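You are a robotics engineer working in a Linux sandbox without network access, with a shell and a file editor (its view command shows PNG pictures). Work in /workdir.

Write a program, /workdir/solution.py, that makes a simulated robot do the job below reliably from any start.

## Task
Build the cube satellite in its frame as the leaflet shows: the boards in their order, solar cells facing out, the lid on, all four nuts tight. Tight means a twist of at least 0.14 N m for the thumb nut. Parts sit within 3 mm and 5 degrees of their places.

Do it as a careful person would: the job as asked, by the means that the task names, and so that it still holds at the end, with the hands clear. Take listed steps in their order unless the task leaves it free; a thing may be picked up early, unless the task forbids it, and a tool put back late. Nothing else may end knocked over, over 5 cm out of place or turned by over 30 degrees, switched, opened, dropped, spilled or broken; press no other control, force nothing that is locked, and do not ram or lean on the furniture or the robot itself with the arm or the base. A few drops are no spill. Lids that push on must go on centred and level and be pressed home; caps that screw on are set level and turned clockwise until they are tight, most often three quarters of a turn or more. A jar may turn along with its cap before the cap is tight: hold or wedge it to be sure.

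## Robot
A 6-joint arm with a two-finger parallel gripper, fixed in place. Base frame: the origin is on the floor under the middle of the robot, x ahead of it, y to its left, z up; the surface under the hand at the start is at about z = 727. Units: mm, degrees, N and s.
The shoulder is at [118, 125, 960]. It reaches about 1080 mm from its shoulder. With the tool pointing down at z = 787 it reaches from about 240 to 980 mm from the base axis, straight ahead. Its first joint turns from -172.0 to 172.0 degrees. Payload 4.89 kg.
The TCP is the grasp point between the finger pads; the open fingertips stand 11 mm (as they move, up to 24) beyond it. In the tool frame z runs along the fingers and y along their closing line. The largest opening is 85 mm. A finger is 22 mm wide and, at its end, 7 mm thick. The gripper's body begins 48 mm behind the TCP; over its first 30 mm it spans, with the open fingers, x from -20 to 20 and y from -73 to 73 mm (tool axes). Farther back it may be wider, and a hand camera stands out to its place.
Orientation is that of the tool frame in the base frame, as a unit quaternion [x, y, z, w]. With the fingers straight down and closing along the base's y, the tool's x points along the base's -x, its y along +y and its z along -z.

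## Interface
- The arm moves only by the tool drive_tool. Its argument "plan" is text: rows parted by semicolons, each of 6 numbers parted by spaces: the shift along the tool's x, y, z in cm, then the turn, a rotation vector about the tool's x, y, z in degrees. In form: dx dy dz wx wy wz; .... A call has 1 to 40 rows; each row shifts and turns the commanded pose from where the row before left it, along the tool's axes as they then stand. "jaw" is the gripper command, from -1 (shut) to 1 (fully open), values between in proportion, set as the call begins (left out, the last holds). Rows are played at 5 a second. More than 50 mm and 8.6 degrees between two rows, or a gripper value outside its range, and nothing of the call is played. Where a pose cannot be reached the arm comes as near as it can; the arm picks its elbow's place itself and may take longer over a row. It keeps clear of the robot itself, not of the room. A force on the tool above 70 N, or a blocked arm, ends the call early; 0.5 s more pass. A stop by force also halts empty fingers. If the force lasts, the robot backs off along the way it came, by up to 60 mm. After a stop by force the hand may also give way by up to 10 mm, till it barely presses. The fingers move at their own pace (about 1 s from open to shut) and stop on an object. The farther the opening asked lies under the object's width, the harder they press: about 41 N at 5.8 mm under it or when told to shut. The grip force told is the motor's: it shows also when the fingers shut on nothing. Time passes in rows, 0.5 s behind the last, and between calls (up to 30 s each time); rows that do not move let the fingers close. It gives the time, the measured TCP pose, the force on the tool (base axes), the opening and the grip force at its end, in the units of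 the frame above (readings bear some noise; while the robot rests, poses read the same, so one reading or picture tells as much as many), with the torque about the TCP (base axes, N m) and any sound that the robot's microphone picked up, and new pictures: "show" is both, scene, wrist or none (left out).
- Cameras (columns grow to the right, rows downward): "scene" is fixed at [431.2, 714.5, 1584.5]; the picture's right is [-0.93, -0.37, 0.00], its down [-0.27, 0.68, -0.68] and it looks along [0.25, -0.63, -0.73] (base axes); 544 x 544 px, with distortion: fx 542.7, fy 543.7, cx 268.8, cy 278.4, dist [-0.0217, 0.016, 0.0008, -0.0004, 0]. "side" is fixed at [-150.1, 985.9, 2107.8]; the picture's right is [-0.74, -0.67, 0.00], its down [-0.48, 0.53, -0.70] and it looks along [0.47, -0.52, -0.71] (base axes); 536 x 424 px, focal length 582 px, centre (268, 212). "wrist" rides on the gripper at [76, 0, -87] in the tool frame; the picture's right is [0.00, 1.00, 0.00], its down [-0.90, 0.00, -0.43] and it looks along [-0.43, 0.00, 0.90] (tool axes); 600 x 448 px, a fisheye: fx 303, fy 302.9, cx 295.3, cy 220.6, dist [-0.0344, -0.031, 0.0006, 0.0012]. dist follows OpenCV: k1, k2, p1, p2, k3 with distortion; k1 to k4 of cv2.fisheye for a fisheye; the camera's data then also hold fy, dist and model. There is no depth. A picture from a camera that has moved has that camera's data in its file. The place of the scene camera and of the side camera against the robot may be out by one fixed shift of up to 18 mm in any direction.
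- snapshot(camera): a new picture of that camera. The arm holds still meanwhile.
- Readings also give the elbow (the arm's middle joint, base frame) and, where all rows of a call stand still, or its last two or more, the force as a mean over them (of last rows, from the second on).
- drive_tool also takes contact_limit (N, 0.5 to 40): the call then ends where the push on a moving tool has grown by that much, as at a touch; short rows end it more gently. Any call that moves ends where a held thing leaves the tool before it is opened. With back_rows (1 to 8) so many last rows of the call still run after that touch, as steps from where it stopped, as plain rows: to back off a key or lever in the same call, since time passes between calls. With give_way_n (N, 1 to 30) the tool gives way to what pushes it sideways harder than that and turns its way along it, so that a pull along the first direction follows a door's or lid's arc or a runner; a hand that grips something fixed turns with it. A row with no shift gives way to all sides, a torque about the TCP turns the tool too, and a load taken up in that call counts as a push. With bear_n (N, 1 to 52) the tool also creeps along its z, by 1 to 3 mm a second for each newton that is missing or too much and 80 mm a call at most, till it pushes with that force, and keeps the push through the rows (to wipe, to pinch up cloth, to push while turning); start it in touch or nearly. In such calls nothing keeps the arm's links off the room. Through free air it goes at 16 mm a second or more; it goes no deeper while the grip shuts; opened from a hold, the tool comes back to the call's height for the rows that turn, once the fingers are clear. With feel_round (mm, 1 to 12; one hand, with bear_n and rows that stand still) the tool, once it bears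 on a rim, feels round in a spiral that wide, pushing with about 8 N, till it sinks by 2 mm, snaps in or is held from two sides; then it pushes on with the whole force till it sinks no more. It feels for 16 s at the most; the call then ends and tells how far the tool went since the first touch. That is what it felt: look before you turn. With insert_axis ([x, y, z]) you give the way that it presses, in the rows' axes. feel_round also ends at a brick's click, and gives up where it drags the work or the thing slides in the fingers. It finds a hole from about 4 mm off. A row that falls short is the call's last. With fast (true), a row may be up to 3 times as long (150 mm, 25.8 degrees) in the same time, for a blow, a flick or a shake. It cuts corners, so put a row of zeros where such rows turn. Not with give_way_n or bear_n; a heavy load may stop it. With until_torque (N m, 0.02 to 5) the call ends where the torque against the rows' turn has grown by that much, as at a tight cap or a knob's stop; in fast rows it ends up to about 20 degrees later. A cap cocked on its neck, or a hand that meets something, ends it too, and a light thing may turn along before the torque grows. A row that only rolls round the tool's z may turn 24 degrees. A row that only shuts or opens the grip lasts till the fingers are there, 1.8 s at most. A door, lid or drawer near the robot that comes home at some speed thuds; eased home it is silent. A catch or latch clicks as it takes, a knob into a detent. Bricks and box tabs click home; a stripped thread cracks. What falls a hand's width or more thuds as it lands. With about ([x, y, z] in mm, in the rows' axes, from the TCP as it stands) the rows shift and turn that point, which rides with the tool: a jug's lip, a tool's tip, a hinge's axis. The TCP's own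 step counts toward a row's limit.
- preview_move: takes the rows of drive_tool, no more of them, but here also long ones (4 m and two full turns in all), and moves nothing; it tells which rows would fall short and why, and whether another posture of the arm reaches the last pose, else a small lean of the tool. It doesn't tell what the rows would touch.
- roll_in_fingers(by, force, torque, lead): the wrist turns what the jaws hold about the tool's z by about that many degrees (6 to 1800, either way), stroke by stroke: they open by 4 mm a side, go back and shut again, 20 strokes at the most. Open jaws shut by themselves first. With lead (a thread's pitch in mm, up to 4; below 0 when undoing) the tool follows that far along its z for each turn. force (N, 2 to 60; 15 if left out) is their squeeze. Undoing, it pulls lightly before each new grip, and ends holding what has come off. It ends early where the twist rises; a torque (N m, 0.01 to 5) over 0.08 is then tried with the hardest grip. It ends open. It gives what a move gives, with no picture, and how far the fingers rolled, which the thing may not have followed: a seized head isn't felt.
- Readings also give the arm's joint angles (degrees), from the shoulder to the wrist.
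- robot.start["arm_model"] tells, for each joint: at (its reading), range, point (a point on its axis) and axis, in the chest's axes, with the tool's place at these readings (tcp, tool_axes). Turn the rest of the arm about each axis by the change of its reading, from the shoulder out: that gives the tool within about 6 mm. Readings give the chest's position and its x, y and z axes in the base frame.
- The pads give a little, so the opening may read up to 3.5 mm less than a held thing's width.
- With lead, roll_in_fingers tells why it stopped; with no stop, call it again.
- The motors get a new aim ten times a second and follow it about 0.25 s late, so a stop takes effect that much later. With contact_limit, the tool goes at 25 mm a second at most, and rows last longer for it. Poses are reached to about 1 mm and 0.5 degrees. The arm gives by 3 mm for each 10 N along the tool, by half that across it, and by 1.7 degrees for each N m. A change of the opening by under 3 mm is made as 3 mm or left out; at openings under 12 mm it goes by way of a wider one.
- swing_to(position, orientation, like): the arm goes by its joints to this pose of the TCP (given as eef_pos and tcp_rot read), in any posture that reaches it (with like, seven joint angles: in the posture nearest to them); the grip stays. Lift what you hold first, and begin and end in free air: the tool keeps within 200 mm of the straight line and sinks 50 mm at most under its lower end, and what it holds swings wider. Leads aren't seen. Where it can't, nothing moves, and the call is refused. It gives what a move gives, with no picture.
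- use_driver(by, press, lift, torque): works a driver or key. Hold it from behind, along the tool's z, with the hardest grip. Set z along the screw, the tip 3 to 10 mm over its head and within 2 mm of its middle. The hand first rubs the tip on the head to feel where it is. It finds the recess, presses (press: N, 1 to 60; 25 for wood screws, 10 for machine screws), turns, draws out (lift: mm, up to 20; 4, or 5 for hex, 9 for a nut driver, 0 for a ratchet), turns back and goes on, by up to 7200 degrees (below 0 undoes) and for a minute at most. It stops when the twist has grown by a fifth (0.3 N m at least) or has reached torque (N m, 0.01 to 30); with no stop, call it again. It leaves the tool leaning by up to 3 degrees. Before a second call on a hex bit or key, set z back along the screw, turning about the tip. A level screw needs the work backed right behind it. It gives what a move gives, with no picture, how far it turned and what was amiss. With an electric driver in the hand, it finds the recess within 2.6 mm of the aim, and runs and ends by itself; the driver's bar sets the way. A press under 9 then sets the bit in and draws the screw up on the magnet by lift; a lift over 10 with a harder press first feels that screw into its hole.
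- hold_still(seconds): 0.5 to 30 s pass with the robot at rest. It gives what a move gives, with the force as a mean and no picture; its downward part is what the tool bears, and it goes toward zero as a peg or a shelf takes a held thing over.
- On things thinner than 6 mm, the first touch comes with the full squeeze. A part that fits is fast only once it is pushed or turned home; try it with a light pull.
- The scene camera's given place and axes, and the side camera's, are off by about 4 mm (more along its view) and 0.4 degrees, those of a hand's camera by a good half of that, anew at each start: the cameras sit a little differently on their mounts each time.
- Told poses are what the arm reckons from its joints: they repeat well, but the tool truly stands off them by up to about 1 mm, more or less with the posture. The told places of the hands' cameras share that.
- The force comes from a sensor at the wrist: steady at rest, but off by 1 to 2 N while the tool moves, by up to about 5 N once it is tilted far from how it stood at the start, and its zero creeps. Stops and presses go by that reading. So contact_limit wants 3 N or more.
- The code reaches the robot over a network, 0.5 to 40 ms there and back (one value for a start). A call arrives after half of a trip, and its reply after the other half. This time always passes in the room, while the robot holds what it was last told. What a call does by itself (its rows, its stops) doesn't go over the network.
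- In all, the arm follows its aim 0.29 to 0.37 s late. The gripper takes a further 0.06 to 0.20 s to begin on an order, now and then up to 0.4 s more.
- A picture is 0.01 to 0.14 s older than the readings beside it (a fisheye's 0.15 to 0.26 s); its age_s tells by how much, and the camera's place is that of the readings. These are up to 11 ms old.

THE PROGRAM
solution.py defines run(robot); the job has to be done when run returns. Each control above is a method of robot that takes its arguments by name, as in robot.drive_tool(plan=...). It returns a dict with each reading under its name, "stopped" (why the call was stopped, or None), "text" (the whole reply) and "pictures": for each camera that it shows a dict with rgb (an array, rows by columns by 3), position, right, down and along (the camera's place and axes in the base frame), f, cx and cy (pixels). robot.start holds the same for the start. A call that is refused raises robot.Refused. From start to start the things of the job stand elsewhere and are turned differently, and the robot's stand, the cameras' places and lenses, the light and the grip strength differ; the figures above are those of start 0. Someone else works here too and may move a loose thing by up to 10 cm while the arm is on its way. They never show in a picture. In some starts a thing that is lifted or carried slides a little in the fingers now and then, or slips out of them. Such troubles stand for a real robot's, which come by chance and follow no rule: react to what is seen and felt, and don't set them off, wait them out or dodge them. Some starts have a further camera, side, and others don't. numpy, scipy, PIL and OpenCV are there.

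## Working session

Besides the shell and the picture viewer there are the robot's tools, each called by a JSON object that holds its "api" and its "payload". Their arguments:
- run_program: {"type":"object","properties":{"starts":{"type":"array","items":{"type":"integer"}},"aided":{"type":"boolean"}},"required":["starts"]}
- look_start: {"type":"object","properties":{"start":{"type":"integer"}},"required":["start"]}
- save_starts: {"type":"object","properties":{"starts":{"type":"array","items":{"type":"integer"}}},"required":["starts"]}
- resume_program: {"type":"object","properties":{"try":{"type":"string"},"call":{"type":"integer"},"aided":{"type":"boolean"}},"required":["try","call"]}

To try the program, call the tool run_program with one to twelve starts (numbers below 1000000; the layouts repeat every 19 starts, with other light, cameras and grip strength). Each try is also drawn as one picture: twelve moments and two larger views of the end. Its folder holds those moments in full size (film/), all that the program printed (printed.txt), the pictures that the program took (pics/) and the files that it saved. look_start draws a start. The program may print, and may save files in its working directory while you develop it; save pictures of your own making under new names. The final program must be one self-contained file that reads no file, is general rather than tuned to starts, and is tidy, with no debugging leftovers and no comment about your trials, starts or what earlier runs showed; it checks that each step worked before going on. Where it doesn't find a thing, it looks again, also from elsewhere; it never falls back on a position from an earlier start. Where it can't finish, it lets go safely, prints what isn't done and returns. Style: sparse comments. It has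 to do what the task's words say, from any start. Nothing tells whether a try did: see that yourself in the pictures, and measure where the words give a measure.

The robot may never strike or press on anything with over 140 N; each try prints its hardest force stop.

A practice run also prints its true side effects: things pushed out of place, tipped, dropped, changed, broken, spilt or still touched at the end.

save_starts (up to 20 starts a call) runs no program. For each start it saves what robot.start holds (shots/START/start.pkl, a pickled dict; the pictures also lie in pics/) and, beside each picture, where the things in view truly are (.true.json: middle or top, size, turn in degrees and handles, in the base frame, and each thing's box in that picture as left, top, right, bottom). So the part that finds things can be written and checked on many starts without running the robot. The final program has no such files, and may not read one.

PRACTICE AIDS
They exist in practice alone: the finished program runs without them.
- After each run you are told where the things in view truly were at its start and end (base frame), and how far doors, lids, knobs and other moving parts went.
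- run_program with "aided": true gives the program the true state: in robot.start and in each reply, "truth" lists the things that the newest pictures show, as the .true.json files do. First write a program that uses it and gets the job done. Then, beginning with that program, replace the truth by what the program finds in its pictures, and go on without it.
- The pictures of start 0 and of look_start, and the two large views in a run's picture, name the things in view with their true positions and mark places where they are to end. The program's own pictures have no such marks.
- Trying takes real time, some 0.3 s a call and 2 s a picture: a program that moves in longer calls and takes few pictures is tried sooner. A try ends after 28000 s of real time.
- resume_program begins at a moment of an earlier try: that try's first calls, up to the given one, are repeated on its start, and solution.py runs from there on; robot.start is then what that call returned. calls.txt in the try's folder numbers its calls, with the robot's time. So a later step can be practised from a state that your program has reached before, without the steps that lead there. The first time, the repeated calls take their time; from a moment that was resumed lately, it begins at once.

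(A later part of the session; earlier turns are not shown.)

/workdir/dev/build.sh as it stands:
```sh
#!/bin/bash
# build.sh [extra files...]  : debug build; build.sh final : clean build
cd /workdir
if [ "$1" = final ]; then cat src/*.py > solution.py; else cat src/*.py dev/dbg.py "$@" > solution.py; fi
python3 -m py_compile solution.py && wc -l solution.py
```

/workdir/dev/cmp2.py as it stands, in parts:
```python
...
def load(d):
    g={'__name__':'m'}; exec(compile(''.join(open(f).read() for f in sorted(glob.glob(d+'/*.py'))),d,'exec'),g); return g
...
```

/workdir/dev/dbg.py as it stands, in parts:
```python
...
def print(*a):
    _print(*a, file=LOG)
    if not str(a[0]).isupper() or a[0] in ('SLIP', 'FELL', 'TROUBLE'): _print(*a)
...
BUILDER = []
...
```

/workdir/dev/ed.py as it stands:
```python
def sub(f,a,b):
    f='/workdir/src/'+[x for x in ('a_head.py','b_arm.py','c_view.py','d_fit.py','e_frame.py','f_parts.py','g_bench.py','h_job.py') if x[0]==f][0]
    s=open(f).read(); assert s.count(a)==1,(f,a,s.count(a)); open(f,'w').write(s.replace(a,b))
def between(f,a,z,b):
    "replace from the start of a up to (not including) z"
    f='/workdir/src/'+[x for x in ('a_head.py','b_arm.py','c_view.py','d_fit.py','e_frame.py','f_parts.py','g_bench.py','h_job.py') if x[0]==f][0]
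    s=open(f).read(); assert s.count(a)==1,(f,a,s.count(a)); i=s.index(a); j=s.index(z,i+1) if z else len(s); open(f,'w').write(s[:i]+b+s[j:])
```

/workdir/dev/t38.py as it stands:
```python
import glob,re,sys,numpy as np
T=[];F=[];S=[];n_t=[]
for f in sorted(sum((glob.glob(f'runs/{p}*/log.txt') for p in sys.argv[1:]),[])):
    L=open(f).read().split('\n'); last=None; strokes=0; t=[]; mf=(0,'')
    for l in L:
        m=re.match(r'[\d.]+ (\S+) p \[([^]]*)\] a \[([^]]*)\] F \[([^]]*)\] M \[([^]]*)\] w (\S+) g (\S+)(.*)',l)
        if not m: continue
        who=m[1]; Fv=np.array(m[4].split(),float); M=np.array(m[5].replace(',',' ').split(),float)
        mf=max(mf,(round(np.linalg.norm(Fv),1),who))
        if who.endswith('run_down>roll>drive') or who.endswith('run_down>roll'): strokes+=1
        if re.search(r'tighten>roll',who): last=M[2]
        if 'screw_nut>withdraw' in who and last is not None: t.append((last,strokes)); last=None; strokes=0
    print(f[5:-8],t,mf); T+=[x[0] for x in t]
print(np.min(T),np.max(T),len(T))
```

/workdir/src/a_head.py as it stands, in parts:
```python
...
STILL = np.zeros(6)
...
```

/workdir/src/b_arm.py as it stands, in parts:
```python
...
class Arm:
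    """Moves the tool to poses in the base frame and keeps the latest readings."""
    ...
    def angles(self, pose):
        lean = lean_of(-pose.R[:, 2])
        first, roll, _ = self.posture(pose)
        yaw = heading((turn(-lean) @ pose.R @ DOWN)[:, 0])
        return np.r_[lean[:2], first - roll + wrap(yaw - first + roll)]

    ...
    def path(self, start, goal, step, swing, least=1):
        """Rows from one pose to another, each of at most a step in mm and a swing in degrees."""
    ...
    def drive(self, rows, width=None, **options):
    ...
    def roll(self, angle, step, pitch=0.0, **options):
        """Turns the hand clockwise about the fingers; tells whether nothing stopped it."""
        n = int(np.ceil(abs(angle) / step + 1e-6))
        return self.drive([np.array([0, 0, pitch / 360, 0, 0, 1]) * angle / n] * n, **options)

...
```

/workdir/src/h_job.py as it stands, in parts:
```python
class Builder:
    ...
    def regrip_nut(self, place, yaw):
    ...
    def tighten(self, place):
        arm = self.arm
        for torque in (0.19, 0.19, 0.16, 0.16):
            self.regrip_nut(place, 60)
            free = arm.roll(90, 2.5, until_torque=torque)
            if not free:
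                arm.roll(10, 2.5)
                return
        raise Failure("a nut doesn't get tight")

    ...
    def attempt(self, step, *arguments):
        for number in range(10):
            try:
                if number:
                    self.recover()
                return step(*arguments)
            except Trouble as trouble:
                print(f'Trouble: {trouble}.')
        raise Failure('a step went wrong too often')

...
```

{"api": "resume_program", "payload": {"try": "runs/049_start71", "call": 330, "aided": true}}

```text
start 71: the program ran to its end; ended at 660 s after 69 calls; force stops 0; side effects: none; picture: runs/050_start71/film.png
truly, at the start (base frame, mm): battery board middle [840.0, 159.0, 749.0], turned 103.0 degrees; computer board middle [703.0, 280.0, 747.0], turned -8.0 degrees; radio board middle [684.0, 63.0, 746.0], turned -14.0 degrees; solar panel middle [785.0, -305.0, 776.0], turned -180.0 degrees; solar panel middle [785.0, -351.0, 776.0], turned -180.0 degrees; solar panel middle [785.0, -399.0, 776.0], turned 180.0 degrees; solar panel middle [785.0, -445.0, 776.0], turned -180.0 degrees; antenna lid middle [834.0, -193.0, 735.0], turned 72.0 degrees; thumb nut middle [726.0, -189.0, 738.0], turned -12.0 degrees; thumb nut middle [623.0, -51.0, 738.0], turned 1.0 degrees; thumb nut middle [949.0, -378.0, 738.0], turned -47.0 degrees; thumb nut middle [670.0, -240.0, 738.0], turned 126.0 degrees
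truly, at the end (base frame, mm): battery board middle [866.0, -30.0, 765.0], turned -90.0 degrees; computer board middle [865.0, -30.0, 787.0], turned -90.0 degrees; radio board middle [865.0, -30.0, 810.0], turned -90.0 degrees; solar panel middle [911.0, -30.0, 787.0], turned 90.0 degrees; solar panel middle [865.0, 17.0, 787.0], turned 180.0 degrees; solar panel middle [866.0, -76.0, 787.0], turned 0.0 degrees; solar panel middle [819.0, -31.0, 787.0], turned -90.0 degrees; antenna lid middle [866.0, -30.0, 841.0], turned -90.0 degrees; thumb nut middle [726.0, -189.0, 738.0], turned -12.0 degrees; thumb nut middle [895.0, 0.0, 848.0], turned -5.0 degrees; thumb nut middle [949.0, -378.0, 738.0], turned -47.0 degrees; thumb nut middle [670.0, -240.0, 738.0], turned 126.0 degrees; leaflet middle [1069.0, 40.0, 860.0], turned -85.0 degrees
after run down hand 80.8 Mz -0.02 g 20.4 nut [6.0]
gripped hand 50.9 Mz 0.0 g 20.5 nut [6.0]
False
stop hand 41.2 Mz -0.02 g 20.6 nut [0.0]
+10 hand 31.3 Mz 0.02 g 20.9 nut [-1.0]
open hand 31.3 Mz -0.01 g 0.0 nut [-1.0]
gripped hand 50.6 Mz -0.04 g 21.0 nut [-1.0]
step 0 hand 48.5 Mz -0.03 g 21.0 nut [-1.0]
step 1 hand 46.9 Mz 0.01 g 20.7 nut [-1.0]
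step 2 hand 44.9 Mz -0.02 g 20.9 nut [-1.0]
step 3 hand 42.6 Mz 0.04 g 20.6 nut [-1.0]
step 4 hand 40.9 Mz 0.05 g 21.2 nut [-1.0]
step 5 hand 38.8 Mz 0.06 g 20.5 nut [-2.0]
step 6 hand 36.8 Mz 0.07 g 21.1 nut [-2.0]
step 7 hand 34.7 Mz 0.06 g 20.9 nut [-3.0]
step 8 hand 32.8 Mz 0.07 g 21.1 nut [-3.0]
step 9 hand 30.7 Mz 0.05 g 20.8 nut [-3.0]
step 10 hand 28.6 Mz 0.03 g 20.8 nut [-3.0]
step 11 hand 26.8 Mz 0.03 g 20.3 nut [-4.0]
step 12 hand 25.0 Mz 0.03 g 20.7 nut [-4.0]
step 13 hand 22.6 Mz 0.03 g 21.0 nut [-4.0]
open hand 22.6 Mz -0.01 g 0.1 nut [-4.0]
0.14  ['fingers rolled: 1.0', 'stopped: the twist at the wrist rose to the torque asked for']
rolled hand 39.7 Mz -0.01 g 0.0 nut [-4.0]
0.2  ['fingers rolled: 60.0']
rolled hand -14.6 Mz 0.01 g 0.0 nut [-5.0]
0.3  ['fingers rolled: 60.0']
rolled hand -9.2 Mz -0.02 g 0.0 nut [-5.0]
```

```bash
cd /workdir && for d in runs/04[0-9]*; do [ -f $d/log.txt ] && grep -m1 "tighten>regrip_nut>grip.* w 18" $d/log.txt | sed 's/.* g //' ; done | sort -n | tr '\n' ' '; cat > dev/e17.py <<'E'
def run(robot):
    b = Builder.__new__(Builder); BUILDER[:] = [b]; b.held = b.kind = None
    class B: mat = frame = None
    b.bench = B
    robot.start['arm_model'] = pickle.load(open('/workdir/runs/049_start71/state0.pkl', 'rb'))['model']
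    robot.start['pictures'] = robot.snapshot(camera='wrist')['pictures']
    a = b.arm = Arm(robot)
    place = np.r_[a.pose.p[:2], a.pose.p[2] - 39]
    def nut(tag):
        m = a.reply['moment'][2]
        a.drive([STILL], show='wrist')
        T = [t for t in a.reply['truth'] if 'nut' in t['name'] and t['centre'][2] > 800]
        print(tag, 'hand', round(a.angles(a.pose)[2], 1), 'Mz', m, 'nut', T[0]['yaw'])
        return T[0]
    print(nut('before'))
    for q in (0.03, 0.04, 0.05, 0.07, 0.09, 0.11, 0.12, 0.13, 0.14, 0.15, 0.16, 0.17, 0.18, 0.19, 0.2):
        b.regrip_nut(place, 60); y = a.angles(a.pose)[2]
        free = a.roll(58, 1.5, until_torque=q)
        nut(f'q {q} free {free} turned {y - a.angles(a.pose)[2]:.1f}')
    for k in range(3):
        b.regrip_nut(place, 150); a.roll(200, 20); nut('fast')
E
dev/build.sh dev/e17.py
```

```text
20.4  20.8  22.3  23.0  23.5  24.2  24.7  24.8  25.1  25.4  25.5  25.5  25.6  25.9  26.2  28.5  29.6  29.7  30.4  30.8  30.9  31.3  32.1  33.0  33.3  33.4  33.9  34.0  34.3  36.8  36.9  37.3  37.8  38.9  39.7  41.1  42.6  43.0  43.4  44.4  45.2  2009 solution.py
```

{"api": "resume_program", "payload": {"try": "runs/049_start71", "call": 329, "aided": true}}

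```text
start 71: the program ran to its end; ended at 686 s after 110 calls; force stops 0; side effects: cs nut1 is still touched; picture: runs/051_start71/film.png
truly, at the start (base frame, mm): battery board middle [840.0, 159.0, 749.0], turned 103.0 degrees; computer board middle [703.0, 280.0, 747.0], turned -8.0 degrees; radio board middle [684.0, 63.0, 746.0], turned -14.0 degrees; solar panel middle [785.0, -305.0, 776.0], turned -180.0 degrees; solar panel middle [785.0, -351.0, 776.0], turned -180.0 degrees; solar panel middle [785.0, -399.0, 776.0], turned 180.0 degrees; solar panel middle [785.0, -445.0, 776.0], turned -180.0 degrees; antenna lid middle [834.0, -193.0, 735.0], turned 72.0 degrees; thumb nut middle [726.0, -189.0, 738.0], turned -12.0 degrees; thumb nut middle [623.0, -51.0, 738.0], turned 1.0 degrees; thumb nut middle [949.0, -378.0, 738.0], turned -47.0 degrees; thumb nut middle [670.0, -240.0, 738.0], turned 126.0 degrees
truly, at the end (base frame, mm): battery board middle [866.0, -30.0, 765.0], turned -90.0 degrees; computer board middle [865.0, -30.0, 787.0], turned -90.0 degrees; radio board middle [865.0, -30.0, 810.0], turned -90.0 degrees; solar panel middle [911.0, -30.0, 787.0], turned 90.0 degrees; solar panel middle [865.0, 17.0, 787.0], turned 180.0 degrees; solar panel middle [866.0, -76.0, 787.0], turned 0.0 degrees; solar panel middle [819.0, -31.0, 787.0], turned -90.0 degrees; antenna lid middle [866.0, -30.0, 841.0], turned -90.0 degrees; thumb nut middle [726.0, -189.0, 738.0], turned -12.0 degrees; thumb nut middle [895.0, 0.0, 848.0], turned -3.0 degrees; thumb nut middle [949.0, -378.0, 738.0], turned -47.0 degrees; thumb nut middle [670.0, -240.0, 738.0], turned 126.0 degrees; leaflet middle [1069.0, 40.0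, 860.0], turned -85.0 degrees
before hand 140.6 Mz 0.01 nut 74.0
{'name': 'thumb nut', 'centre': [895.0, 0.0, 848.0], 'size': [19.0, 19.0, 22.0], 'yaw': 74.0, 'tilt': 0, 'foot_top_z': [837.0, 859.0]}
q 0.03 free False turned 15.8 hand 34.9 Mz 0.01 nut 58.0
q 0.04 free False turned 21.1 hand 29.4 Mz -0.03 nut 37.0
q 0.05 free False turned 7.9 hand 43.1 Mz -0.05 nut 29.0
q 0.07 free False turned 7.7 hand 43.1 Mz -0.05 nut 25.0
q 0.09 free False turned 17.3 hand 33.4 Mz -0.05 nut 17.0
q 0.11 free False turned 5.5 hand 44.9 Mz 0.06 nut 11.0
q 0.12 free False turned 1.0 hand 49.8 Mz -0.05 nut 9.0
q 0.13 free False turned 0.8 hand 50.3 Mz -0.07 nut 7.0
q 0.14 free False turned 1.3 hand 49.8 Mz -0.09 nut 6.0
q 0.15 free False turned 2.2 hand 48.8 Mz -0.05 nut 6.0
q 0.16 free False turned 2.4 hand 48.6 Mz -0.08 nut 5.0
q 0.17 free False turned 3.9 hand 46.9 Mz -0.04 nut 4.0
q 0.18 free False turned 8.4 hand 42.5 Mz 0.01 nut 1.0
q 0.19 free False turned 9.6 hand 41.5 Mz -0.04 nut 0.0
q 0.2 free False turned 10.0 hand 40.7 Mz -0.05 nut 0.0
fast hand -59.0 Mz 0.09 nut -2.0
fast hand -59.4 Mz 0.11 nut -3.0
fast hand -59.1 Mz 0.12 nut -3.0
```

```bash
cd /workdir && python - <<'E'
import sys; sys.path.insert(0,'dev')
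from ed import *
sub('h',"""                arm.roll(10, 2.5)
""","""                # Weak fingers slip before they can overtighten, so they turn on for longer.
                arm.roll(10 if arm.reply['gripper_force'] > 27 else 45, 2.5)
""")
sub('h',"""            except Trouble as trouble:
                print(f'Trouble: {trouble}.')
""","""            except (Trouble, ValueError) as trouble:
                print(f'Trouble: {trouble}.')
""")
E
dev/build.sh; grep -n "SLIP\|Trouble\|FOUND.*fallen\|DRAG\|GRIP [0-9]" runs/049_start68/log.txt runs/049_start101/log.txt runs/049_start82/log.txt | cut -c10-140 | head -40
```

```text
1989 solution.py
start68/log.txt:67:Trouble: a part slipped out of the fingers.
start68/log.txt:100:FOUND battery board [-36.2 121.8  23.1] 0 6 fallen
start68/log.txt:101:GRIP 0 65 [ 5.  0. 49.] 162
start68/log.txt:260:Trouble: a part slipped out of the fingers.
start68/log.txt:303:FOUND solar panel [ -27.9 -113.3   15.6] 5 25 fallen
start68/log.txt:326:Trouble: a part slipped out of the fingers.
start68/log.txt:363:FOUND solar panel [ -27.9 -113.2   15.7] 5 25 fallen
start68/log.txt:391:FOUND thumb nut [-193.  -134.7   10.5] 180 107 fallen
start68/log.txt:392:GRIP 90 19 [-17.   0.  -5.] 135
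start68/log.txt:407:GRIP 0 19 [-17.   0.  28.] 135
start68/log.txt:409:Trouble: a part slipped out of the fingers.
start68/log.txt:446:FOUND solar panel [ -28.  -113.2   15.8] 5 25 fallen
start68/log.txt:447:GRIP 90 19 [-17.   0.  -5.] 135
start68/log.txt:474:FOUND thumb nut [-206.  -104.9    8.6] 90 -74 fallen
start68/log.txt:475:GRIP 90 22 [  0. -20.  11.] 180
start68/log.txt:481:GRIP 0 19 [17.  0. 28.] 135
start68/log.txt:503:FOUND solar panel [ -27.9 -113.3   15.7] 5 25 fallen
start68/log.txt:539:FOUND solar panel [ -28.  -113.2   15.8] 5 25 fallen
start68/log.txt:540:DRAG [[-28.0, -113.0, 0.0], [-320.0, -211.0, 0.0]] 30 -20 -80 60
start68/log.txt:565:FOUND solar panel [-118.8 -125.1    5.5] 5 4 fallen
start68/log.txt:566:DRAG [[-119.0, -125.0, 0.0], [-320.0, -211.0, 0.0]] 22 0 141 60
start68/log.txt:612:FOUND solar panel [-315.8 -208.9    2.1] 0 5 fallen
start68/log.txt:836:FOUND thumb nut [-253.1 -101.1    8.3] 90 -87 fallen
start68/log.txt:837:GRIP 0 19 [20.  0. 24.] 145
start68/log.txt:899:FOUND thumb nut [-229.2  -81.3   11. ] 0 -93 fallen
start101/log.txt:66:Trouble: a part slipped out of the fingers.
start101/log.txt:97:FOUND battery board [-242.5  -42.8   23. ] 0 -10 fallen
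start82/log.txt:408:Trouble: the thumb nut isn't gripped right.
start82/log.txt:445:FOUND thumb nut [-149.    51.6   10.6] 180 -91 fallen
start82/log.txt:446:GRIP 90 19 [17.  0. -5.] 135
start82/log.txt:459:GRIP 0 19 [17.  0. 28.] 135
start82/log.txt:508:FOUND thumb nut [-171.6   83.6    8.3] 90 31 fallen
start82/log.txt:509:GRIP 0 19 [20.  0. 24.] 145
start82/log.txt:561:FOUND thumb nut [-188.5   61.1   11.1] 0 -93 fallen
```

{"api": "run_program", "payload": {"starts": [1001,2002,3003,4004,5005,6006,7007,8008,9009,10010,11011,71]}}

```text
start 1001: the program ran to its end; ended at 1014 s after 590 calls; force stops 0; side effects: none; picture: runs/052_start1001/film.png
truly, at the start (base frame, mm): battery board middle [664.0, 95.0, 749.0], turned -92.0 degrees; computer board middle [663.0, 377.0, 747.0], turned -166.0 degrees; radio board middle [943.0, 336.0, 746.0], turned -65.0 degrees; solar panel middle [735.0, -255.0, 776.0], turned -180.0 degrees; solar panel middle [735.0, -301.0, 776.0], turned -180.0 degrees; solar panel middle [735.0, -349.0, 776.0], turned 180.0 degrees; solar panel middle [735.0, -395.0, 776.0], turned -180.0 degrees; antenna lid middle [609.0, -29.0, 735.0], turned 94.0 degrees; thumb nut middle [545.0, 91.0, 738.0], turned 22.0 degrees; thumb nut middle [746.0, -178.0, 738.0], turned 99.0 degrees; thumb nut middle [728.0, -137.0, 738.0], turned 133.0 degrees; thumb nut middle [720.0, 221.0, 738.0], turned -28.0 degrees
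truly, at the end (base frame, mm): battery board middle [815.0, 20.0, 765.0], turned -90.0 degrees; computer board middle [816.0, 20.0, 787.0], turned -90.0 degrees; radio board middle [815.0, 20.0, 810.0], turned -90.0 degrees; solar panel middle [862.0, 19.0, 787.0], turned 90.0 degrees; solar panel middle [816.0, 67.0, 787.0], turned -180.0 degrees; solar panel middle [815.0, -27.0, 787.0], turned 0.0 degrees; solar panel middle [768.0, 20.0, 787.0], turned -90.0 degrees; antenna lid middle [815.0, 20.0, 841.0], turned -90.0 degrees; thumb nut middle [845.0, 50.0, 848.0], turned -1.0 degrees; thumb nut middle [785.0, -4.0, 848.0], turned 103.0 degrees; thumb nut middle [845.0, -10.0, 848.0], turned 141.0 degrees; thumb nut middle [785.0, 44.0, 848.0], turned -52.0 degrees; leaflet middle [1019.0, -76.0, 860.0], turned -91.0 degrees
Trouble: a part slipped out of the fingers.
The satellite is built.

start 2002: the program ran to its end; ended at 991 s after 572 calls; force stops 0; side effects: none; picture: runs/052_start2002/film.png
truly, at the start (base frame, mm): battery board middle [895.0, 143.0, 749.0], turned 7.0 degrees; computer board middle [695.0, 219.0, 747.0], turned 82.0 degrees; radio board middle [613.0, -144.0, 746.0], turned 103.0 degrees; solar panel middle [785.0, -355.0, 776.0], turned 180.0 degrees; solar panel middle [785.0, -401.0, 776.0], turned 180.0 degrees; solar panel middle [785.0, -449.0, 776.0], turned 180.0 degrees; solar panel middle [785.0, -495.0, 776.0], turned 180.0 degrees; antenna lid middle [693.0, 37.0, 735.0], turned -41.0 degrees; thumb nut middle [933.0, 66.0, 738.0], turned -42.0 degrees; thumb nut middle [728.0, -256.0, 738.0], turned -93.0 degrees; thumb nut middle [733.0, -186.0, 738.0], turned -21.0 degrees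; thumb nut middle [821.0, -239.0, 738.0], turned 122.0 degrees
truly, at the end (base frame, mm): battery board middle [865.0, -81.0, 765.0], turned -90.0 degrees; computer board middle [865.0, -81.0, 787.0], turned -90.0 degrees; radio board middle [865.0, -81.0, 810.0], turned -90.0 degrees; solar panel middle [912.0, -81.0, 787.0], turned 90.0 degrees; solar panel middle [866.0, -34.0, 787.0], turned 180.0 degrees; solar panel middle [865.0, -127.0, 787.0], turned 0.0 degrees; solar panel middle [819.0, -81.0, 787.0], turned -90.0 degrees; antenna lid middle [864.0, -80.0, 841.0], turned -90.0 degrees; thumb nut middle [835.0, -56.0, 848.0], turned -64.0 degrees; thumb nut middle [835.0, -104.0, 848.0], turned -82.0 degrees; thumb nut middle [895.0, -50.0, 848.0], turned -8.0 degrees; thumb nut middle [895.0, -110.0, 848.0], turned 131.0 degrees; leaflet middle [1092.0, -192.0, 860.0], turned -97.0 degrees
Trouble: the battery board isn't gripped right.
The satellite is built.

start 3003: the program ran to its end; ended at 1061 s after 596 calls; force stops 0; side effects: none; picture: runs/052_start3003/film.png
truly, at the start (base frame, mm): battery board middle [852.0, 286.0, 749.0], turned -40.0 degrees; computer board middle [828.0, 99.0, 747.0], turned 102.0 degrees; radio board middle [649.0, -81.0, 746.0], turned 1.0 degrees; solar panel middle [785.0, -305.0, 776.0], turned 180.0 degrees; solar panel middle [785.0, -351.0, 776.0], turned 180.0 degrees; solar panel middle [785.0, -399.0, 776.0], turned 180.0 degrees; solar panel middle [785.0, -445.0, 776.0], turned 180.0 degrees; antenna lid middle [815.0, -195.0, 735.0], turned -119.0 degrees; thumb nut middle [640.0, 131.0, 738.0], turned -72.0 degrees; thumb nut middle [914.0, 127.0, 738.0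], turned 21.0 degrees; thumb nut middle [671.0, 195.0, 738.0], turned -134.0 degrees; thumb nut middle [733.0, -73.0, 738.0], turned 47.0 degrees; secondary mirror spider middle [778.0, 575.0, 741.0], turned -90.0 degrees
truly, at the end (base frame, mm): battery board middle [865.0, -31.0, 765.0], turned -90.0 degrees; computer board middle [865.0, -31.0, 787.0], turned -90.0 degrees; radio board middle [865.0, -31.0, 810.0], turned -90.0 degrees; solar panel middle [911.0, -31.0, 787.0], turned 90.0 degrees; solar panel middle [865.0, 16.0, 787.0], turned 180.0 degrees; solar panel middle [865.0, -76.0, 787.0], turned 0.0 degrees; solar panel middle [818.0, -30.0, 787.0], turned -90.0 degrees; antenna lid middle [865.0, -31.0, 841.0], turned -90.0 degrees; thumb nut middle [895.0, -60.0, 848.0], turned -96.0 degrees; thumb nut middle [835.0, -6.0, 848.0], turned 0.0 degrees; thumb nut middle [895.0, 0.0, 848.0], turned -156.0 degrees; thumb nut middle [835.0, -54.0, 848.0], turned 40.0 degrees; leaflet middle [1076.0, 5.0, 860.0], turned -84.0 degrees
Trouble: the battery board isn't gripped right.
Trouble: a part slipped out of the fingers.
The satellite is built.

start 4004: the program ran to its end; ended at 1047 s after 578 calls; force stops 0; side effects: none; picture: runs/052_start4004/film.png
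truly, at the start (base frame, mm): battery board middle [840.0, 159.0, 749.0], turned 103.0 degrees; computer board middle [703.0, 280.0, 747.0], turned -8.0 degrees; radio board middle [684.0, 63.0, 746.0], turned -14.0 degrees; solar panel middle [785.0, -305.0, 776.0], turned -180.0 degrees; solar panel middle [785.0, -351.0, 776.0], turned -180.0 degrees; solar panel middle [785.0, -399.0, 776.0], turned 180.0 degrees; solar panel middle [785.0, -445.0, 776.0], turned -180.0 degrees; antenna lid middle [834.0, -193.0, 735.0], turned 72.0 degrees; thumb nut middle [726.0, -189.0, 738.0], turned -12.0 degrees; thumb nut middle [623.0, -51.0, 738.0], turned 1.0 degrees; thumb nut middle [949.0, -378.0, 738.0], turned -47.0 degrees; thumb nut middle [670.0, -240.0, 738.0], turned 126.0 degrees
truly, at the end (base frame, mm): battery board middle [866.0, -30.0, 765.0], turned -90.0 degrees; computer board middle [866.0, -30.0, 787.0], turned -90.0 degrees; radio board middle [865.0, -30.0, 810.0], turned -90.0 degrees; solar panel middle [911.0, -30.0, 787.0], turned 90.0 degrees; solar panel middle [865.0, 17.0, 787.0], turned 180.0 degrees; solar panel middle [865.0, -76.0, 787.0], turned 0.0 degrees; solar panel middle [819.0, -30.0, 787.0], turned -90.0 degrees; antenna lid middle [865.0, -30.0, 841.0], turned -90.0 degrees; thumb nut middle [895.0, 0.0, 848.0], turned -8.0 degrees; thumb nut middle [895.0, -60.0, 848.0], turned -11.0 degrees; thumb nut middle [835.0, -6.0, 848.0], turned -11.0 degrees; thumb nut middle [835.0, -54.0, 848.0], turned 135.0 degrees; leaflet middle [1069.0, 40.0, 860.0], turned -85.0 degrees
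The satellite is built.

start 5005: the program ran to its end; ended at 1111 s after 634 calls; force stops 0; side effects: none; picture: runs/052_start5005/film.png
truly, at the start (base frame, mm): battery board middle [676.0, 550.0, 749.0], turned 114.0 degrees; computer board middle [603.0, 387.0, 747.0], turned -95.0 degrees; radio board middle [672.0, 271.0, 746.0], turned -89.0 degrees; solar panel middle [685.0, -155.0, 776.0], turned -180.0 degrees; solar panel middle [685.0, -201.0, 776.0], turned -180.0 degrees; solar panel middle [685.0, -249.0, 776.0], turned 180.0 degrees; solar panel middle [685.0, -295.0, 776.0], turned -180.0 degrees; antenna lid middle [543.0, -45.0, 735.0], turned 83.0 degrees; thumb nut middle [584.0, 160.0, 738.0], turned -39.0 degrees; thumb nut middle [851.0, 312.0, 738.0], turned 91.0 degrees; thumb nut middle [635.0, -34.0, 738.0], turned -152.0 degrees; thumb nut middle [626.0, 169.0, 738.0], turned 154.0 degrees
truly, at the end (base frame, mm): battery board middle [765.0, 120.0, 765.0], turned -90.0 degrees; computer board middle [766.0, 120.0, 787.0], turned -90.0 degrees; radio board middle [766.0, 120.0, 810.0], turned -90.0 degrees; solar panel middle [811.0, 120.0, 787.0], turned 90.0 degrees; solar panel middle [766.0, 167.0, 787.0], turned 180.0 degrees; solar panel middle [765.0, 73.0, 787.0], turned 0.0 degrees; solar panel middle [718.0, 120.0, 787.0], turned -90.0 degrees; antenna lid middle [765.0, 120.0, 841.0], turned -89.0 degrees; thumb nut middle [735.0, 96.0, 848.0], turned -64.0 degrees; thumb nut middle [735.0, 144.0, 848.0], turned 51.0 degrees; thumb nut middle [795.0, 150.0, 848.0], turned -167.0 degrees; thumb nut middle [795.0, 90.0, 848.0], turned 131.0 degrees; leaflet middle [949.0, 43.0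, 860.0], turned -88.0 degrees
Trouble: a part slipped out of the fingers.
Trouble: a part slipped out of the fingers.
Trouble: the thumb nut is no longer where it was.
The satellite is built.

start 6006: the program ran to its end; ended at 996 s after 549 calls; force stops 0; side effects: none; picture: runs/052_start6006/film.png
truly, at the start (base frame, mm): battery board middle [744.0, 362.0, 749.0], turned -143.0 degrees; computer board middle [601.0, 146.0, 747.0], turned -12.0 degrees; radio board middle [835.0, 84.0, 746.0], turned -87.0 degrees; solar panel middle [735.0, -305.0, 776.0], turned -180.0 degrees; solar panel middle [735.0, -351.0, 776.0], turned -180.0 degrees; solar panel middle [735.0, -399.0, 776.0], turned 180.0 degrees; solar panel middle [735.0, -445.0, 776.0], turned -180.0 degrees; antenna lid middle [827.0, -211.0, 735.0], turned 149.0 degrees; thumb nut middle [619.0, -13.0, 738.0], turned 73.0 degrees; thumb nut middle [692.0, 182.0, 738.0], turned -134.0 degrees; thumb nut middle [747.0, 193.0, 738.0], turned 135.0 degrees; thumb nut middle [570.0, -135.0, 738.0], turned 166.0 degrees
truly, at the end (base frame, mm): battery board middle [816.0, -30.0, 765.0], turned -90.0 degrees; computer board middle [815.0, -30.0, 787.0], turned -90.0 degrees; radio board middle [815.0, -30.0, 810.0], turned -90.0 degrees; solar panel middle [861.0, -30.0, 787.0], turned 90.0 degrees; solar panel middle [815.0, 16.0, 787.0], turned -180.0 degrees; solar panel middle [815.0, -77.0, 787.0], turned 0.0 degrees; solar panel middle [769.0, -30.0, 787.0], turned -90.0 degrees; antenna lid middle [816.0, -31.0, 841.0], turned -90.0 degrees; thumb nut middle [845.0, -60.0, 848.0], turned 64.0 degrees; thumb nut middle [845.0, 0.0, 848.0], turned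 -157.0 degrees; thumb nut middle [785.0, -6.0, 848.0], turned 111.0 degrees; thumb nut middle [785.0, -54.0, 848.0], turned 174.0 degrees; leaflet middle [1042.0, 32.0, 860.0], turned -93.0 degrees
The satellite is built.

start 7007: the program ran to its end; ended at 1477 s after 850 calls; force stops 0; side effects: none; picture: runs/052_start7007/film.png
truly, at the start (base frame, mm): battery board middle [761.0, 397.0, 749.0], turned -1.0 degrees; computer board middle [824.0, 244.0, 747.0], turned -99.0 degrees; radio board middle [689.0, 80.0, 746.0], turned -33.0 degrees; solar panel middle [835.0, -205.0, 776.0], turned -180.0 degrees; solar panel middle [835.0, -251.0, 776.0], turned -180.0 degrees; solar panel middle [835.0, -299.0, 776.0], turned 180.0 degrees; solar panel middle [835.0, -345.0, 776.0], turned -180.0 degrees; antenna lid middle [733.0, -72.0, 735.0], turned 105.0 degrees; thumb nut middle [969.0, 208.0, 738.0], turned -121.0 degrees; thumb nut middle [883.0, -88.0, 738.0], turned 76.0 degrees; thumb nut middle [740.0, 225.0, 738.0], turned 58.0 degrees; thumb nut middle [968.0, 282.0, 738.0], turned -98.0 degrees
truly, at the end (base frame, mm): battery board middle [916.0, 70.0, 765.0], turned -90.0 degrees; computer board middle [915.0, 70.0, 787.0], turned -90.0 degrees; radio board middle [915.0, 70.0, 810.0], turned -91.0 degrees; solar panel middle [962.0, 69.0, 787.0], turned 90.0 degrees; solar panel middle [915.0, 116.0, 787.0], turned 180.0 degrees; solar panel middle [915.0, 24.0, 787.0], turned 0.0 degrees; solar panel middle [868.0, 70.0, 787.0], turned -90.0 degrees; antenna lid middle [915.0, 71.0, 841.0], turned -90.0 degrees; thumb nut middle [945.0, 40.0, 848.0], turned -146.0 degrees; thumb nut middle [945.0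, 100.0, 848.0], turned 57.0 degrees; thumb nut middle [885.0, 46.0, 848.0], turned 19.0 degrees; thumb nut middle [885.0, 94.0, 848.0], turned -157.0 degrees; leaflet middle [1144.0, -5.0, 860.0], turned -96.0 degrees
Trouble: a part slipped out of the fingers.
The satellite is built.

start 8008: the program ran to its end; ended at 970 s after 556 calls; force stops 0; side effects: none; picture: runs/052_start8008/film.png
truly, at the start (base frame, mm): battery board middle [746.0, 345.0, 749.0], turned -116.0 degrees; computer board middle [602.0, 509.0, 747.0], turned -147.0 degrees; radio board middle [627.0, 235.0, 746.0], turned 90.0 degrees; solar panel middle [685.0, -155.0, 776.0], turned -180.0 degrees; solar panel middle [685.0, -201.0, 776.0], turned -180.0 degrees; solar panel middle [685.0, -249.0, 776.0], turned 180.0 degrees; solar panel middle [685.0, -295.0, 776.0], turned -180.0 degrees; antenna lid middle [672.0, -62.0, 735.0], turned -108.0 degrees; thumb nut middle [648.0, 42.0, 738.0], turned 33.0 degrees; thumb nut middle [700.0, 213.0, 738.0], turned -100.0 degrees; thumb nut middle [587.0, 138.0, 738.0], turned -18.0 degrees; thumb nut middle [551.0, -65.0, 738.0], turned 156.0 degrees
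truly, at the end (base frame, mm): battery board middle [765.0, 120.0, 765.0], turned -90.0 degrees; computer board middle [766.0, 120.0, 787.0], turned -90.0 degrees; radio board middle [765.0, 120.0, 810.0], turned -90.0 degrees; solar panel middle [812.0, 120.0, 787.0], turned 90.0 degrees; solar panel middle [765.0, 166.0, 787.0], turned -180.0 degrees; solar panel middle [765.0, 73.0, 787.0], turned 0.0 degrees; solar panel middle [719.0, 120.0, 787.0], turned -90.0 degrees; antenna lid middle [766.0, 119.0, 841.0], turned -90.0 degrees; thumb nut middle [735.0, 96.0, 848.0], turned 23.0 degrees; thumb nut middle [735.0, 144.0, 848.0], turned 146.0 degrees; thumb nut middle [795.0, 150.0, 848.0], turned -41.0 degrees; thumb nut middle [795.0, 90.0, 848.0], turned 159.0 degrees; leaflet middle [952.0, 118.0, 860.0], turned -83.0 degrees
The satellite is built.

start 9009: the program ran to its end; ended at 1121 s after 632 calls; force stops 0; side effects: none; picture: runs/052_start9009/film.png
truly, at the start (base frame, mm): battery board middle [973.0, 321.0, 749.0], turned -38.0 degrees; computer board middle [843.0, 372.0, 747.0], turned 96.0 degrees; radio board middle [615.0, 247.0, 746.0], turned 130.0 degrees; solar panel middle [785.0, -205.0, 776.0], turned -180.0 degrees; solar panel middle [785.0, -251.0, 776.0], turned -180.0 degrees; solar panel middle [785.0, -299.0, 776.0], turned 180.0 degrees; solar panel middle [785.0, -345.0, 776.0], turned -180.0 degrees; antenna lid middle [664.0, -57.0, 735.0], turned -7.0 degrees; thumb nut middle [713.0, 293.0, 738.0], turned 143.0 degrees; thumb nut middle [894.0, 210.0, 738.0], turned -119.0 degrees; thumb nut middle [706.0, 164.0, 738.0], turned 147.0 degrees; thumb nut middle [787.0, 190.0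, 738.0], turned 145.0 degrees
truly, at the end (base frame, mm): battery board middle [865.0, 70.0, 765.0], turned -90.0 degrees; computer board middle [865.0, 70.0, 787.0], turned -90.0 degrees; radio board middle [865.0, 70.0, 810.0], turned -90.0 degrees; solar panel middle [912.0, 70.0, 787.0], turned 90.0 degrees; solar panel middle [866.0, 116.0, 787.0], turned 180.0 degrees; solar panel middle [865.0, 24.0, 787.0], turned 0.0 degrees; solar panel middle [819.0, 70.0, 787.0], turned -90.0 degrees; antenna lid middle [865.0, 70.0, 841.0], turned -90.0 degrees; thumb nut middle [895.0, 100.0, 848.0], turned 99.0 degrees; thumb nut middle [835.0, 94.0, 848.0], turned -141.0 degrees; thumb nut middle [835.0, 46.0, 848.0], turned 125.0 degrees; thumb nut middle [895.0, 40.0, 848.0], turned 121.0 degrees; leaflet middle [1075.0, -43.0, 860.0], turned -93.0 degrees
Trouble: the computer board isn't gripped right.
Trouble: a part slipped out of the fingers.
The satellite is built.

start 10010: the program ran to its end; ended at 1073 s after 608 calls; force stops 0; side effects: none; picture: runs/052_start10010/film.png
truly, at the start (base frame, mm): battery board middle [645.0, 354.0, 749.0], turned -84.0 degrees; computer board middle [744.0, 497.0, 747.0], turned 159.0 degrees; radio board middle [772.0, 255.0, 746.0], turned -124.0 degrees; solar panel middle [735.0, -205.0, 776.0], turned 180.0 degrees; solar panel middle [735.0, -251.0, 776.0], turned 180.0 degrees; solar panel middle [735.0, -299.0, 776.0], turned 180.0 degrees; solar panel middle [735.0, -345.0, 776.0], turned 180.0 degrees; antenna lid middle [616.0, 48.0, 735.0], turned 16.0 degrees; thumb nut middle [923.0, 399.0, 738.0], turned -122.0 degrees; thumb nut middle [790.0, 360.0, 738.0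], turned -138.0 degrees; thumb nut middle [723.0, -48.0, 738.0], turned -54.0 degrees; thumb nut middle [651.0, 186.0, 738.0], turned 61.0 degrees
truly, at the end (base frame, mm): battery board middle [816.0, 70.0, 765.0], turned -90.0 degrees; computer board middle [816.0, 70.0, 787.0], turned -90.0 degrees; radio board middle [815.0, 69.0, 810.0], turned -90.0 degrees; solar panel middle [861.0, 70.0, 787.0], turned 90.0 degrees; solar panel middle [815.0, 116.0, 787.0], turned 180.0 degrees; solar panel middle [816.0, 23.0, 787.0], turned 0.0 degrees; solar panel middle [769.0, 70.0, 787.0], turned -90.0 degrees; antenna lid middle [815.0, 69.0, 841.0], turned -90.0 degrees; thumb nut middle [845.0, 40.0, 848.0], turned -147.0 degrees; thumb nut middle [785.0, 94.0, 848.0], turned -179.0 degrees; thumb nut middle [785.0, 46.0, 848.0], turned -68.0 degrees; thumb nut middle [845.0, 100.0, 848.0], turned 41.0 degrees; leaflet middle [1016.0, 140.0, 860.0], turned -98.0 degrees
Trouble: a part slipped out of the fingers.
Trouble: the thumb nut is no longer where it was.
The satellite is built.

start 11011: the program ran to its end; ended at 1496 s after 849 calls; force stops 0; side effects: none; picture: runs/052_start11011/film.png
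truly, at the start (base frame, mm): battery board middle [712.0, 202.0, 749.0], turned -97.0 degrees; computer board middle [671.0, 382.0, 747.0], turned -138.0 degrees; radio board middle [849.0, 199.0, 746.0], turned -161.0 degrees; solar panel middle [785.0, -255.0, 776.0], turned 180.0 degrees; solar panel middle [785.0, -301.0, 776.0], turned 180.0 degrees; solar panel middle [785.0, -349.0, 776.0], turned 180.0 degrees; solar panel middle [785.0, -395.0, 776.0], turned 180.0 degrees; antenna lid middle [651.0, -243.0, 735.0], turned -169.0 degrees; thumb nut middle [896.0, 388.0, 738.0], turned 126.0 degrees; thumb nut middle [744.0, 120.0, 738.0], turned 159.0 degrees; thumb nut middle [726.0, 18.0, 738.0], turned 131.0 degrees; thumb nut middle [871.0, -189.0, 738.0], turned 21.0 degrees
truly, at the end (base frame, mm): battery board middle [865.0, 20.0, 765.0], turned -90.0 degrees; computer board middle [866.0, 19.0, 787.0], turned -90.0 degrees; radio board middle [865.0, 20.0, 810.0], turned -90.0 degrees; solar panel middle [912.0, 20.0, 787.0], turned 90.0 degrees; solar panel middle [865.0, 66.0, 787.0], turned 180.0 degrees; solar panel middle [865.0, -27.0, 787.0], turned 0.0 degrees; solar panel middle [818.0, 19.0, 787.0], turned -90.0 degrees; antenna lid middle [865.0, 20.0, 841.0], turned -90.0 degrees; thumb nut middle [835.0, 44.0, 848.0], turned 102.0 degrees; thumb nut middle [895.0, -10.0, 848.0], turned 136.0 degrees; thumb nut middle [895.0, 50.0, 848.0], turned 113.0 degrees; thumb nut middle [835.0, -4.0, 848.0], turned -38.0 degrees; leaflet middle [1046.0, 114.0, 860.0], turned -82.0 degrees
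Trouble: a part slipped out of the fingers.
Trouble: a part slipped out of the fingers.
Trouble: a part slipped out of the fingers.
The satellite is built.

start 71: the program ran to its end; ended at 1017 s after 586 calls; force stops 0; side effects: none; picture: runs/052_start71/film.png
truly, at the start (base frame, mm): battery board middle [840.0, 159.0, 749.0], turned 103.0 degrees; computer board middle [703.0, 280.0, 747.0], turned -8.0 degrees; radio board middle [684.0, 63.0, 746.0], turned -14.0 degrees; solar panel middle [785.0, -305.0, 776.0], turned -180.0 degrees; solar panel middle [785.0, -351.0, 776.0], turned -180.0 degrees; solar panel middle [785.0, -399.0, 776.0], turned 180.0 degrees; solar panel middle [785.0, -445.0, 776.0], turned -180.0 degrees; antenna lid middle [834.0, -193.0, 735.0], turned 72.0 degrees; thumb nut middle [726.0, -189.0, 738.0], turned -12.0 degrees; thumb nut middle [623.0, -51.0, 738.0], turned 1.0 degrees; thumb nut middle [949.0, -378.0, 738.0], turned -47.0 degrees; thumb nut middle [670.0, -240.0, 738.0], turned 126.0 degrees
truly, at the end (base frame, mm): battery board middle [865.0, -30.0, 765.0], turned -90.0 degrees; computer board middle [865.0, -30.0, 787.0], turned -90.0 degrees; radio board middle [865.0, -30.0, 810.0], turned -90.0 degrees; solar panel middle [911.0, -30.0, 787.0], turned 90.0 degrees; solar panel middle [865.0, 16.0, 787.0], turned 180.0 degrees; solar panel middle [864.0, -77.0, 787.0], turned 0.0 degrees; solar panel middle [818.0, -30.0, 787.0], turned -90.0 degrees; antenna lid middle [866.0, -29.0, 841.0], turned -90.0 degrees; thumb nut middle [835.0, -6.0, 848.0], turned -2.0 degrees; thumb nut middle [835.0, -54.0, 848.0], turned -2.0 degrees; thumb nut middle [895.0,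 0.0, 848.0], turned -18.0 degrees; thumb nut middle [895.0, -60.0, 848.0], turned 137.0 degrees; leaflet middle [1069.0, 40.0, 860.0], turned -85.0 degrees
The satellite is built.
```

```bash
cd /workdir && python dev/t38.py 052 | sed 's/np.float64//g' | cut -c1-130; for s in 7007 11011 5005; do echo == $s; grep -n "Trouble\|FOUND.*fallen\|DRAG\|GRIP [0-9]" runs/052_start$s/log.txt | cut -c1-100 | head -32; done
```

```text
052_start1001 [((0.21), 8), ((0.2), 8), ((0.18), 8), ((0.18), 8)] ((18.0), 'fit>press_home>drive')
052_start10010 [((0.16), 8), ((0.22), 8), ((0.24), 8), ((0.17), 8)] ((17.6), 'fit>press_home>drive')
052_start11011 [((0.2), 8), ((0.14), 8), ((0.18), 8), ((0.16), 8)] ((17.5), 'fit>press_home>drive')
052_start2002 [((0.11), 8), ((0.12), 8), ((0.09), 8), ((0.1), 8)] ((17.3), 'fit>press_home>drive')
052_start3003 [((0.19), 8), ((0.23), 8), ((0.19), 8), ((0.13), 8)] ((17.3), 'fit>press_home>drive')
052_start4004 [((0.32), 8), ((0.21), 8), ((0.24), 8), ((0.23), 8)] ((16.7), 'fit>press_home>drive')
052_start5005 [((0.21), 8), ((0.19), 8), ((0.23), 8), ((0.18), 8)] ((17.7), 'fit>press_home>drive')
052_start6006 [((0.14), 8), ((0.19), 8), ((0.23), 8), ((0.17), 8)] ((17.3), 'fit>press_home>drive')
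052_start7007 [((0.12), 8), ((0.18), 8), ((0.17), 8), ((0.22), 8)] ((21.4), 'fit>enter>engaged>drive')
052_start71 [((0.1), 8), ((0.08), 8), ((0.1), 8), ((0.09), 8)] ((17.3), 'fit>press_home>drive')
052_start8008 [((0.2), 8), ((0.26), 8), ((0.22), 8), ((0.2), 8)] ((17.5), 'fit>press_home>drive')
052_start9009 [((0.28), 8), ((0.22), 8), ((0.24), 8), ((0.16), 8)] ((17.1), 'fit>press_home>drive')
0.08 0.32 48
== 7007
264:Trouble: a part slipped out of the fingers.
312:FOUND solar panel [ -58.7 -357.5   29.5] 180 -15 fallen
355:FOUND solar panel [ -58.7 -357.5   29.5] 180 -15 fallen
391:FOUND solar panel [ -58.6 -357.5   29.3] 180 -15 fallen
392:DRAG [[-59.0, -358.0, 0.0], [37.0, -210.0, 0.0]] 22 15 151 60
415:FOUND solar panel [ -16.6 -358.1   17.6] 159 -10 fallen
416:DRAG [[-33.0, -355.0, 0.0], [14.0, -317.0, 0.0]] 7 0 167 60
439:FOUND solar panel [  -1.4 -355.4    5.3] 177 -9 fallen
440:DRAG [[-1.0, -355.0, 0.0], [-20.0, -173.0, 0.0]] 22 28 -177 60
463:FOUND solar panel [  19.3 -337.5    2.1] 180 -9 fallen
464:DRAG [[19.0, -338.0, 0.0], [-40.0, -170.0, 0.0]] 22 34 155 60
502:FOUND solar panel [ -37.7 -171.4    2.6] 180 25 fallen
503:DRAG [[-38.0, -171.0, 0.0], [-270.0, -170.0, 0.0]] 24 80 164 60
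547:FOUND solar panel [-268.7 -169.1    2.8] 180 104 fallen
548:DRAG [[-269.0, -169.0, 0.0], [-319.0, -180.0, 0.0]] 6 0 157 60
588:FOUND solar panel [-318.6 -180.5    2.7] 180 105 fallen
816:GRIP 0 19 [-3.  0. 35.] 172
918:GRIP 0 19 [-3.  0. 35.] 172
== 11011
99:Trouble: a part slipped out of the fingers.
130:FOUND computer board [-199.4  359.7   23.1] 0 -58 fallen
301:Trouble: a part slipped out of the fingers.
348:FOUND solar panel [ -55.8 -355.8   29.7] 180 -3 fallen
355:DRAG [[-56.0, -356.0, 0.0], [80.0, -240.0, 0.0]] 22 21 146 60
379:FOUND solar panel [ -20.4 -359.6   18. ] 160 -1 fallen
380:DRAG [[-37.0, -359.0, 0.0], [20.0, -350.0, 0.0]] 7 2 177 60
403:FOUND solar panel [  -6.3 -361.4    5.9] 177 -2 fallen
404:DRAG [[-6.0, -361.0, 0.0], [90.0, -190.0, 0.0]] 22 26 178 60
427:FOUND solar panel [  14.3 -361.3    2.7] 179 -2 fallen
428:DRAG [[14.0, -361.0, 0.0], [86.0, -170.0, 0.0]] 22 29 149 60
457:FOUND solar panel [  85.2 -172.5    2.6] 180 26 fallen
458:DRAG [[85.0, -172.0, 0.0], [-120.0, -150.0, 0.0]] 22 23 147 60
496:FOUND solar panel [-117.2 -148.7    2.9] 180 49 fallen
497:DRAG [[-117.0, -149.0, 0.0], [-320.0, -120.0, 0.0]] 21 40 158 60
544:FOUND solar panel [-317.3 -119.1    2.8] 180 88 fallen
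704:Trouble: a part slipped out of the fingers.
741:FOUND thumb nut [   2.2 -189.3    8.5] 90 101 fallen
742:GRIP 0 19 [-20.   0.  24.] 145
782:FOUND thumb nut [ -89.9 -158.8   11.2] 0 -72 fallen
941:GRIP 0 19 [-3.  0. 35.] 172
== 5005
57:GRIP 0 65 [ 0.  0. 47.] 180
66:Trouble: a part slipped out of the fingers.
96:FOUND battery board [-90.6 429.7  23.1] 0 -156 fallen
97:GRIP 0 65 [ 0.  0. 47.] 180
317:Trouble: a part slipped out of the fingers.
405:Trouble: the thumb nut is no longer where it was.
445:FOUND thumb nut [ -83.1 -117.    11. ] 0 -25 fallen
```

```bash
cd /workdir && t=$(grep -m1 "run_down>roll.*stopped" runs/052_start4004/log.txt | cut -d' ' -f1); grep -B2 -m1 "run_down>roll.*stopped" runs/052_start4004/log.txt | cut -c1-170; grep -B1 " $t s" runs/052_start4004/calls.txt; cat > dev/e18.py <<'E'
def run(robot):
    b = Builder.__new__(Builder); BUILDER[:] = [b]; b.held = b.kind = None
    class B: mat = frame = None
    b.bench = B
    robot.start['arm_model'] = pickle.load(open('/workdir/runs/049_start71/state0.pkl', 'rb'))['model']
    robot.start['pictures'] = robot.snapshot(camera='wrist')['pictures']
    a = b.arm = Arm(robot)
    out = []
    y0 = a.angles(a.pose)[2]
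    for k in range(70):
        a.roll(3.9, 2, show='wrist')
        T = [t for t in a.reply['truth'] if 'nut' in t['name'] and t['centre'][2] > 800]
        out.append(f"{y0 - a.angles(a.pose)[2]:.0f}:{T[0]['yaw']:.0f}:{a.reply['moment'][2]:.2f}")
        if a.reply['moment'][2] > 0.27 or k > 12 and len({o.split(':')[1] for o in out[-6:]}) == 1: break
    print('grip', a.reply['gripper_force'], ' '.join(out[-34:]))
E
dev/build.sh dev/e18.py
```

```text
580.9 screw_nut>run_down>regrip_nut>drive p [895.1   0.4 876.8] a [  0.   -0.  140.7] F [0.3 0.4 0.1] M [-0.05, 0.02, 0.01] w 27.6 g 0.1 
582.4 screw_nut>run_down>regrip_nut>grip>drive p [895.    0.3 876.9] a [ -0.1   0.  140.7] F [-0.2  0.2  0.2] M [-0.06, 0.01, 0.01] w 18.9 g 42.1 
584.2 screw_nut>run_down>roll>drive p [895.    0.1 876.7] a [ 0.  -0.  52.7] F [-0.5 -0.3 -0.8] M [-0.07, 0.01, -0.08] w 18.5 g 41.6 stopped in row 7: the torque grew by 
323 582.4 s drive_tool
324 584.2 s drive_tool
2004 solution.py
```

{"api": "resume_program", "payload": {"try": "runs/052_start4004", "call": 323, "aided": true}}

```text
start 4004: the program ran to its end; ended at 615 s after 30 calls; force stops 0; side effects: cs nut0 is still touched; picture: runs/053_start4004/film.png
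truly, at the start (base frame, mm): battery board middle [840.0, 159.0, 749.0], turned 103.0 degrees; computer board middle [703.0, 280.0, 747.0], turned -8.0 degrees; radio board middle [684.0, 63.0, 746.0], turned -14.0 degrees; solar panel middle [785.0, -305.0, 776.0], turned -180.0 degrees; solar panel middle [785.0, -351.0, 776.0], turned -180.0 degrees; solar panel middle [785.0, -399.0, 776.0], turned 180.0 degrees; solar panel middle [785.0, -445.0, 776.0], turned -180.0 degrees; antenna lid middle [834.0, -193.0, 735.0], turned 72.0 degrees; thumb nut middle [726.0, -189.0, 738.0], turned -12.0 degrees; thumb nut middle [623.0, -51.0, 738.0], turned 1.0 degrees; thumb nut middle [949.0, -378.0, 738.0], turned -47.0 degrees; thumb nut middle [670.0, -240.0, 738.0], turned 126.0 degrees
truly, at the end (base frame, mm): battery board middle [866.0, -30.0, 765.0], turned -90.0 degrees; computer board middle [866.0, -30.0, 787.0], turned -90.0 degrees; radio board middle [865.0, -30.0, 810.0], turned -90.0 degrees; solar panel middle [911.0, -30.0, 787.0], turned 90.0 degrees; solar panel middle [865.0, 17.0, 787.0], turned 180.0 degrees; solar panel middle [865.0, -76.0, 787.0], turned 0.0 degrees; solar panel middle [819.0, -30.0, 787.0], turned -90.0 degrees; antenna lid middle [865.0, -30.0, 841.0], turned -90.0 degrees; thumb nut middle [895.0, 0.0, 848.0], turned -12.0 degrees; thumb nut middle [623.0, -51.0, 738.0], turned 1.0 degrees; thumb nut middle [949.0, -378.0, 738.0], turned -47.0 degrees; thumb nut middle [670.0, -240.0, 738.0], turned 126.0 degrees; leaflet middle [1069.0, 40.0, 860.0], turned -85.0 degrees
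grip 41.5 4:73:0.02 8:69:0.02 12:65:0.02 15:61:0.03 19:57:0.03 23:53:0.02 27:49:0.02 31:46:0.03 35:42:0.02 39:38:0.02 43:34:0.01 47:30:0.02 51:26:0.01 54:22:0.02 58:18:0.02 62:14:0.02 66:11:0.02 70:7:0.03 74:3:0.02 78:-1:0.01 81:-4:0.25 85:-5:0.15 89:-5:0.18 93:-6:0.09 97:-6:0.10 101:-6:0.19 105:-7:0.26 109:-9:0.24 113:-12:0.28
```

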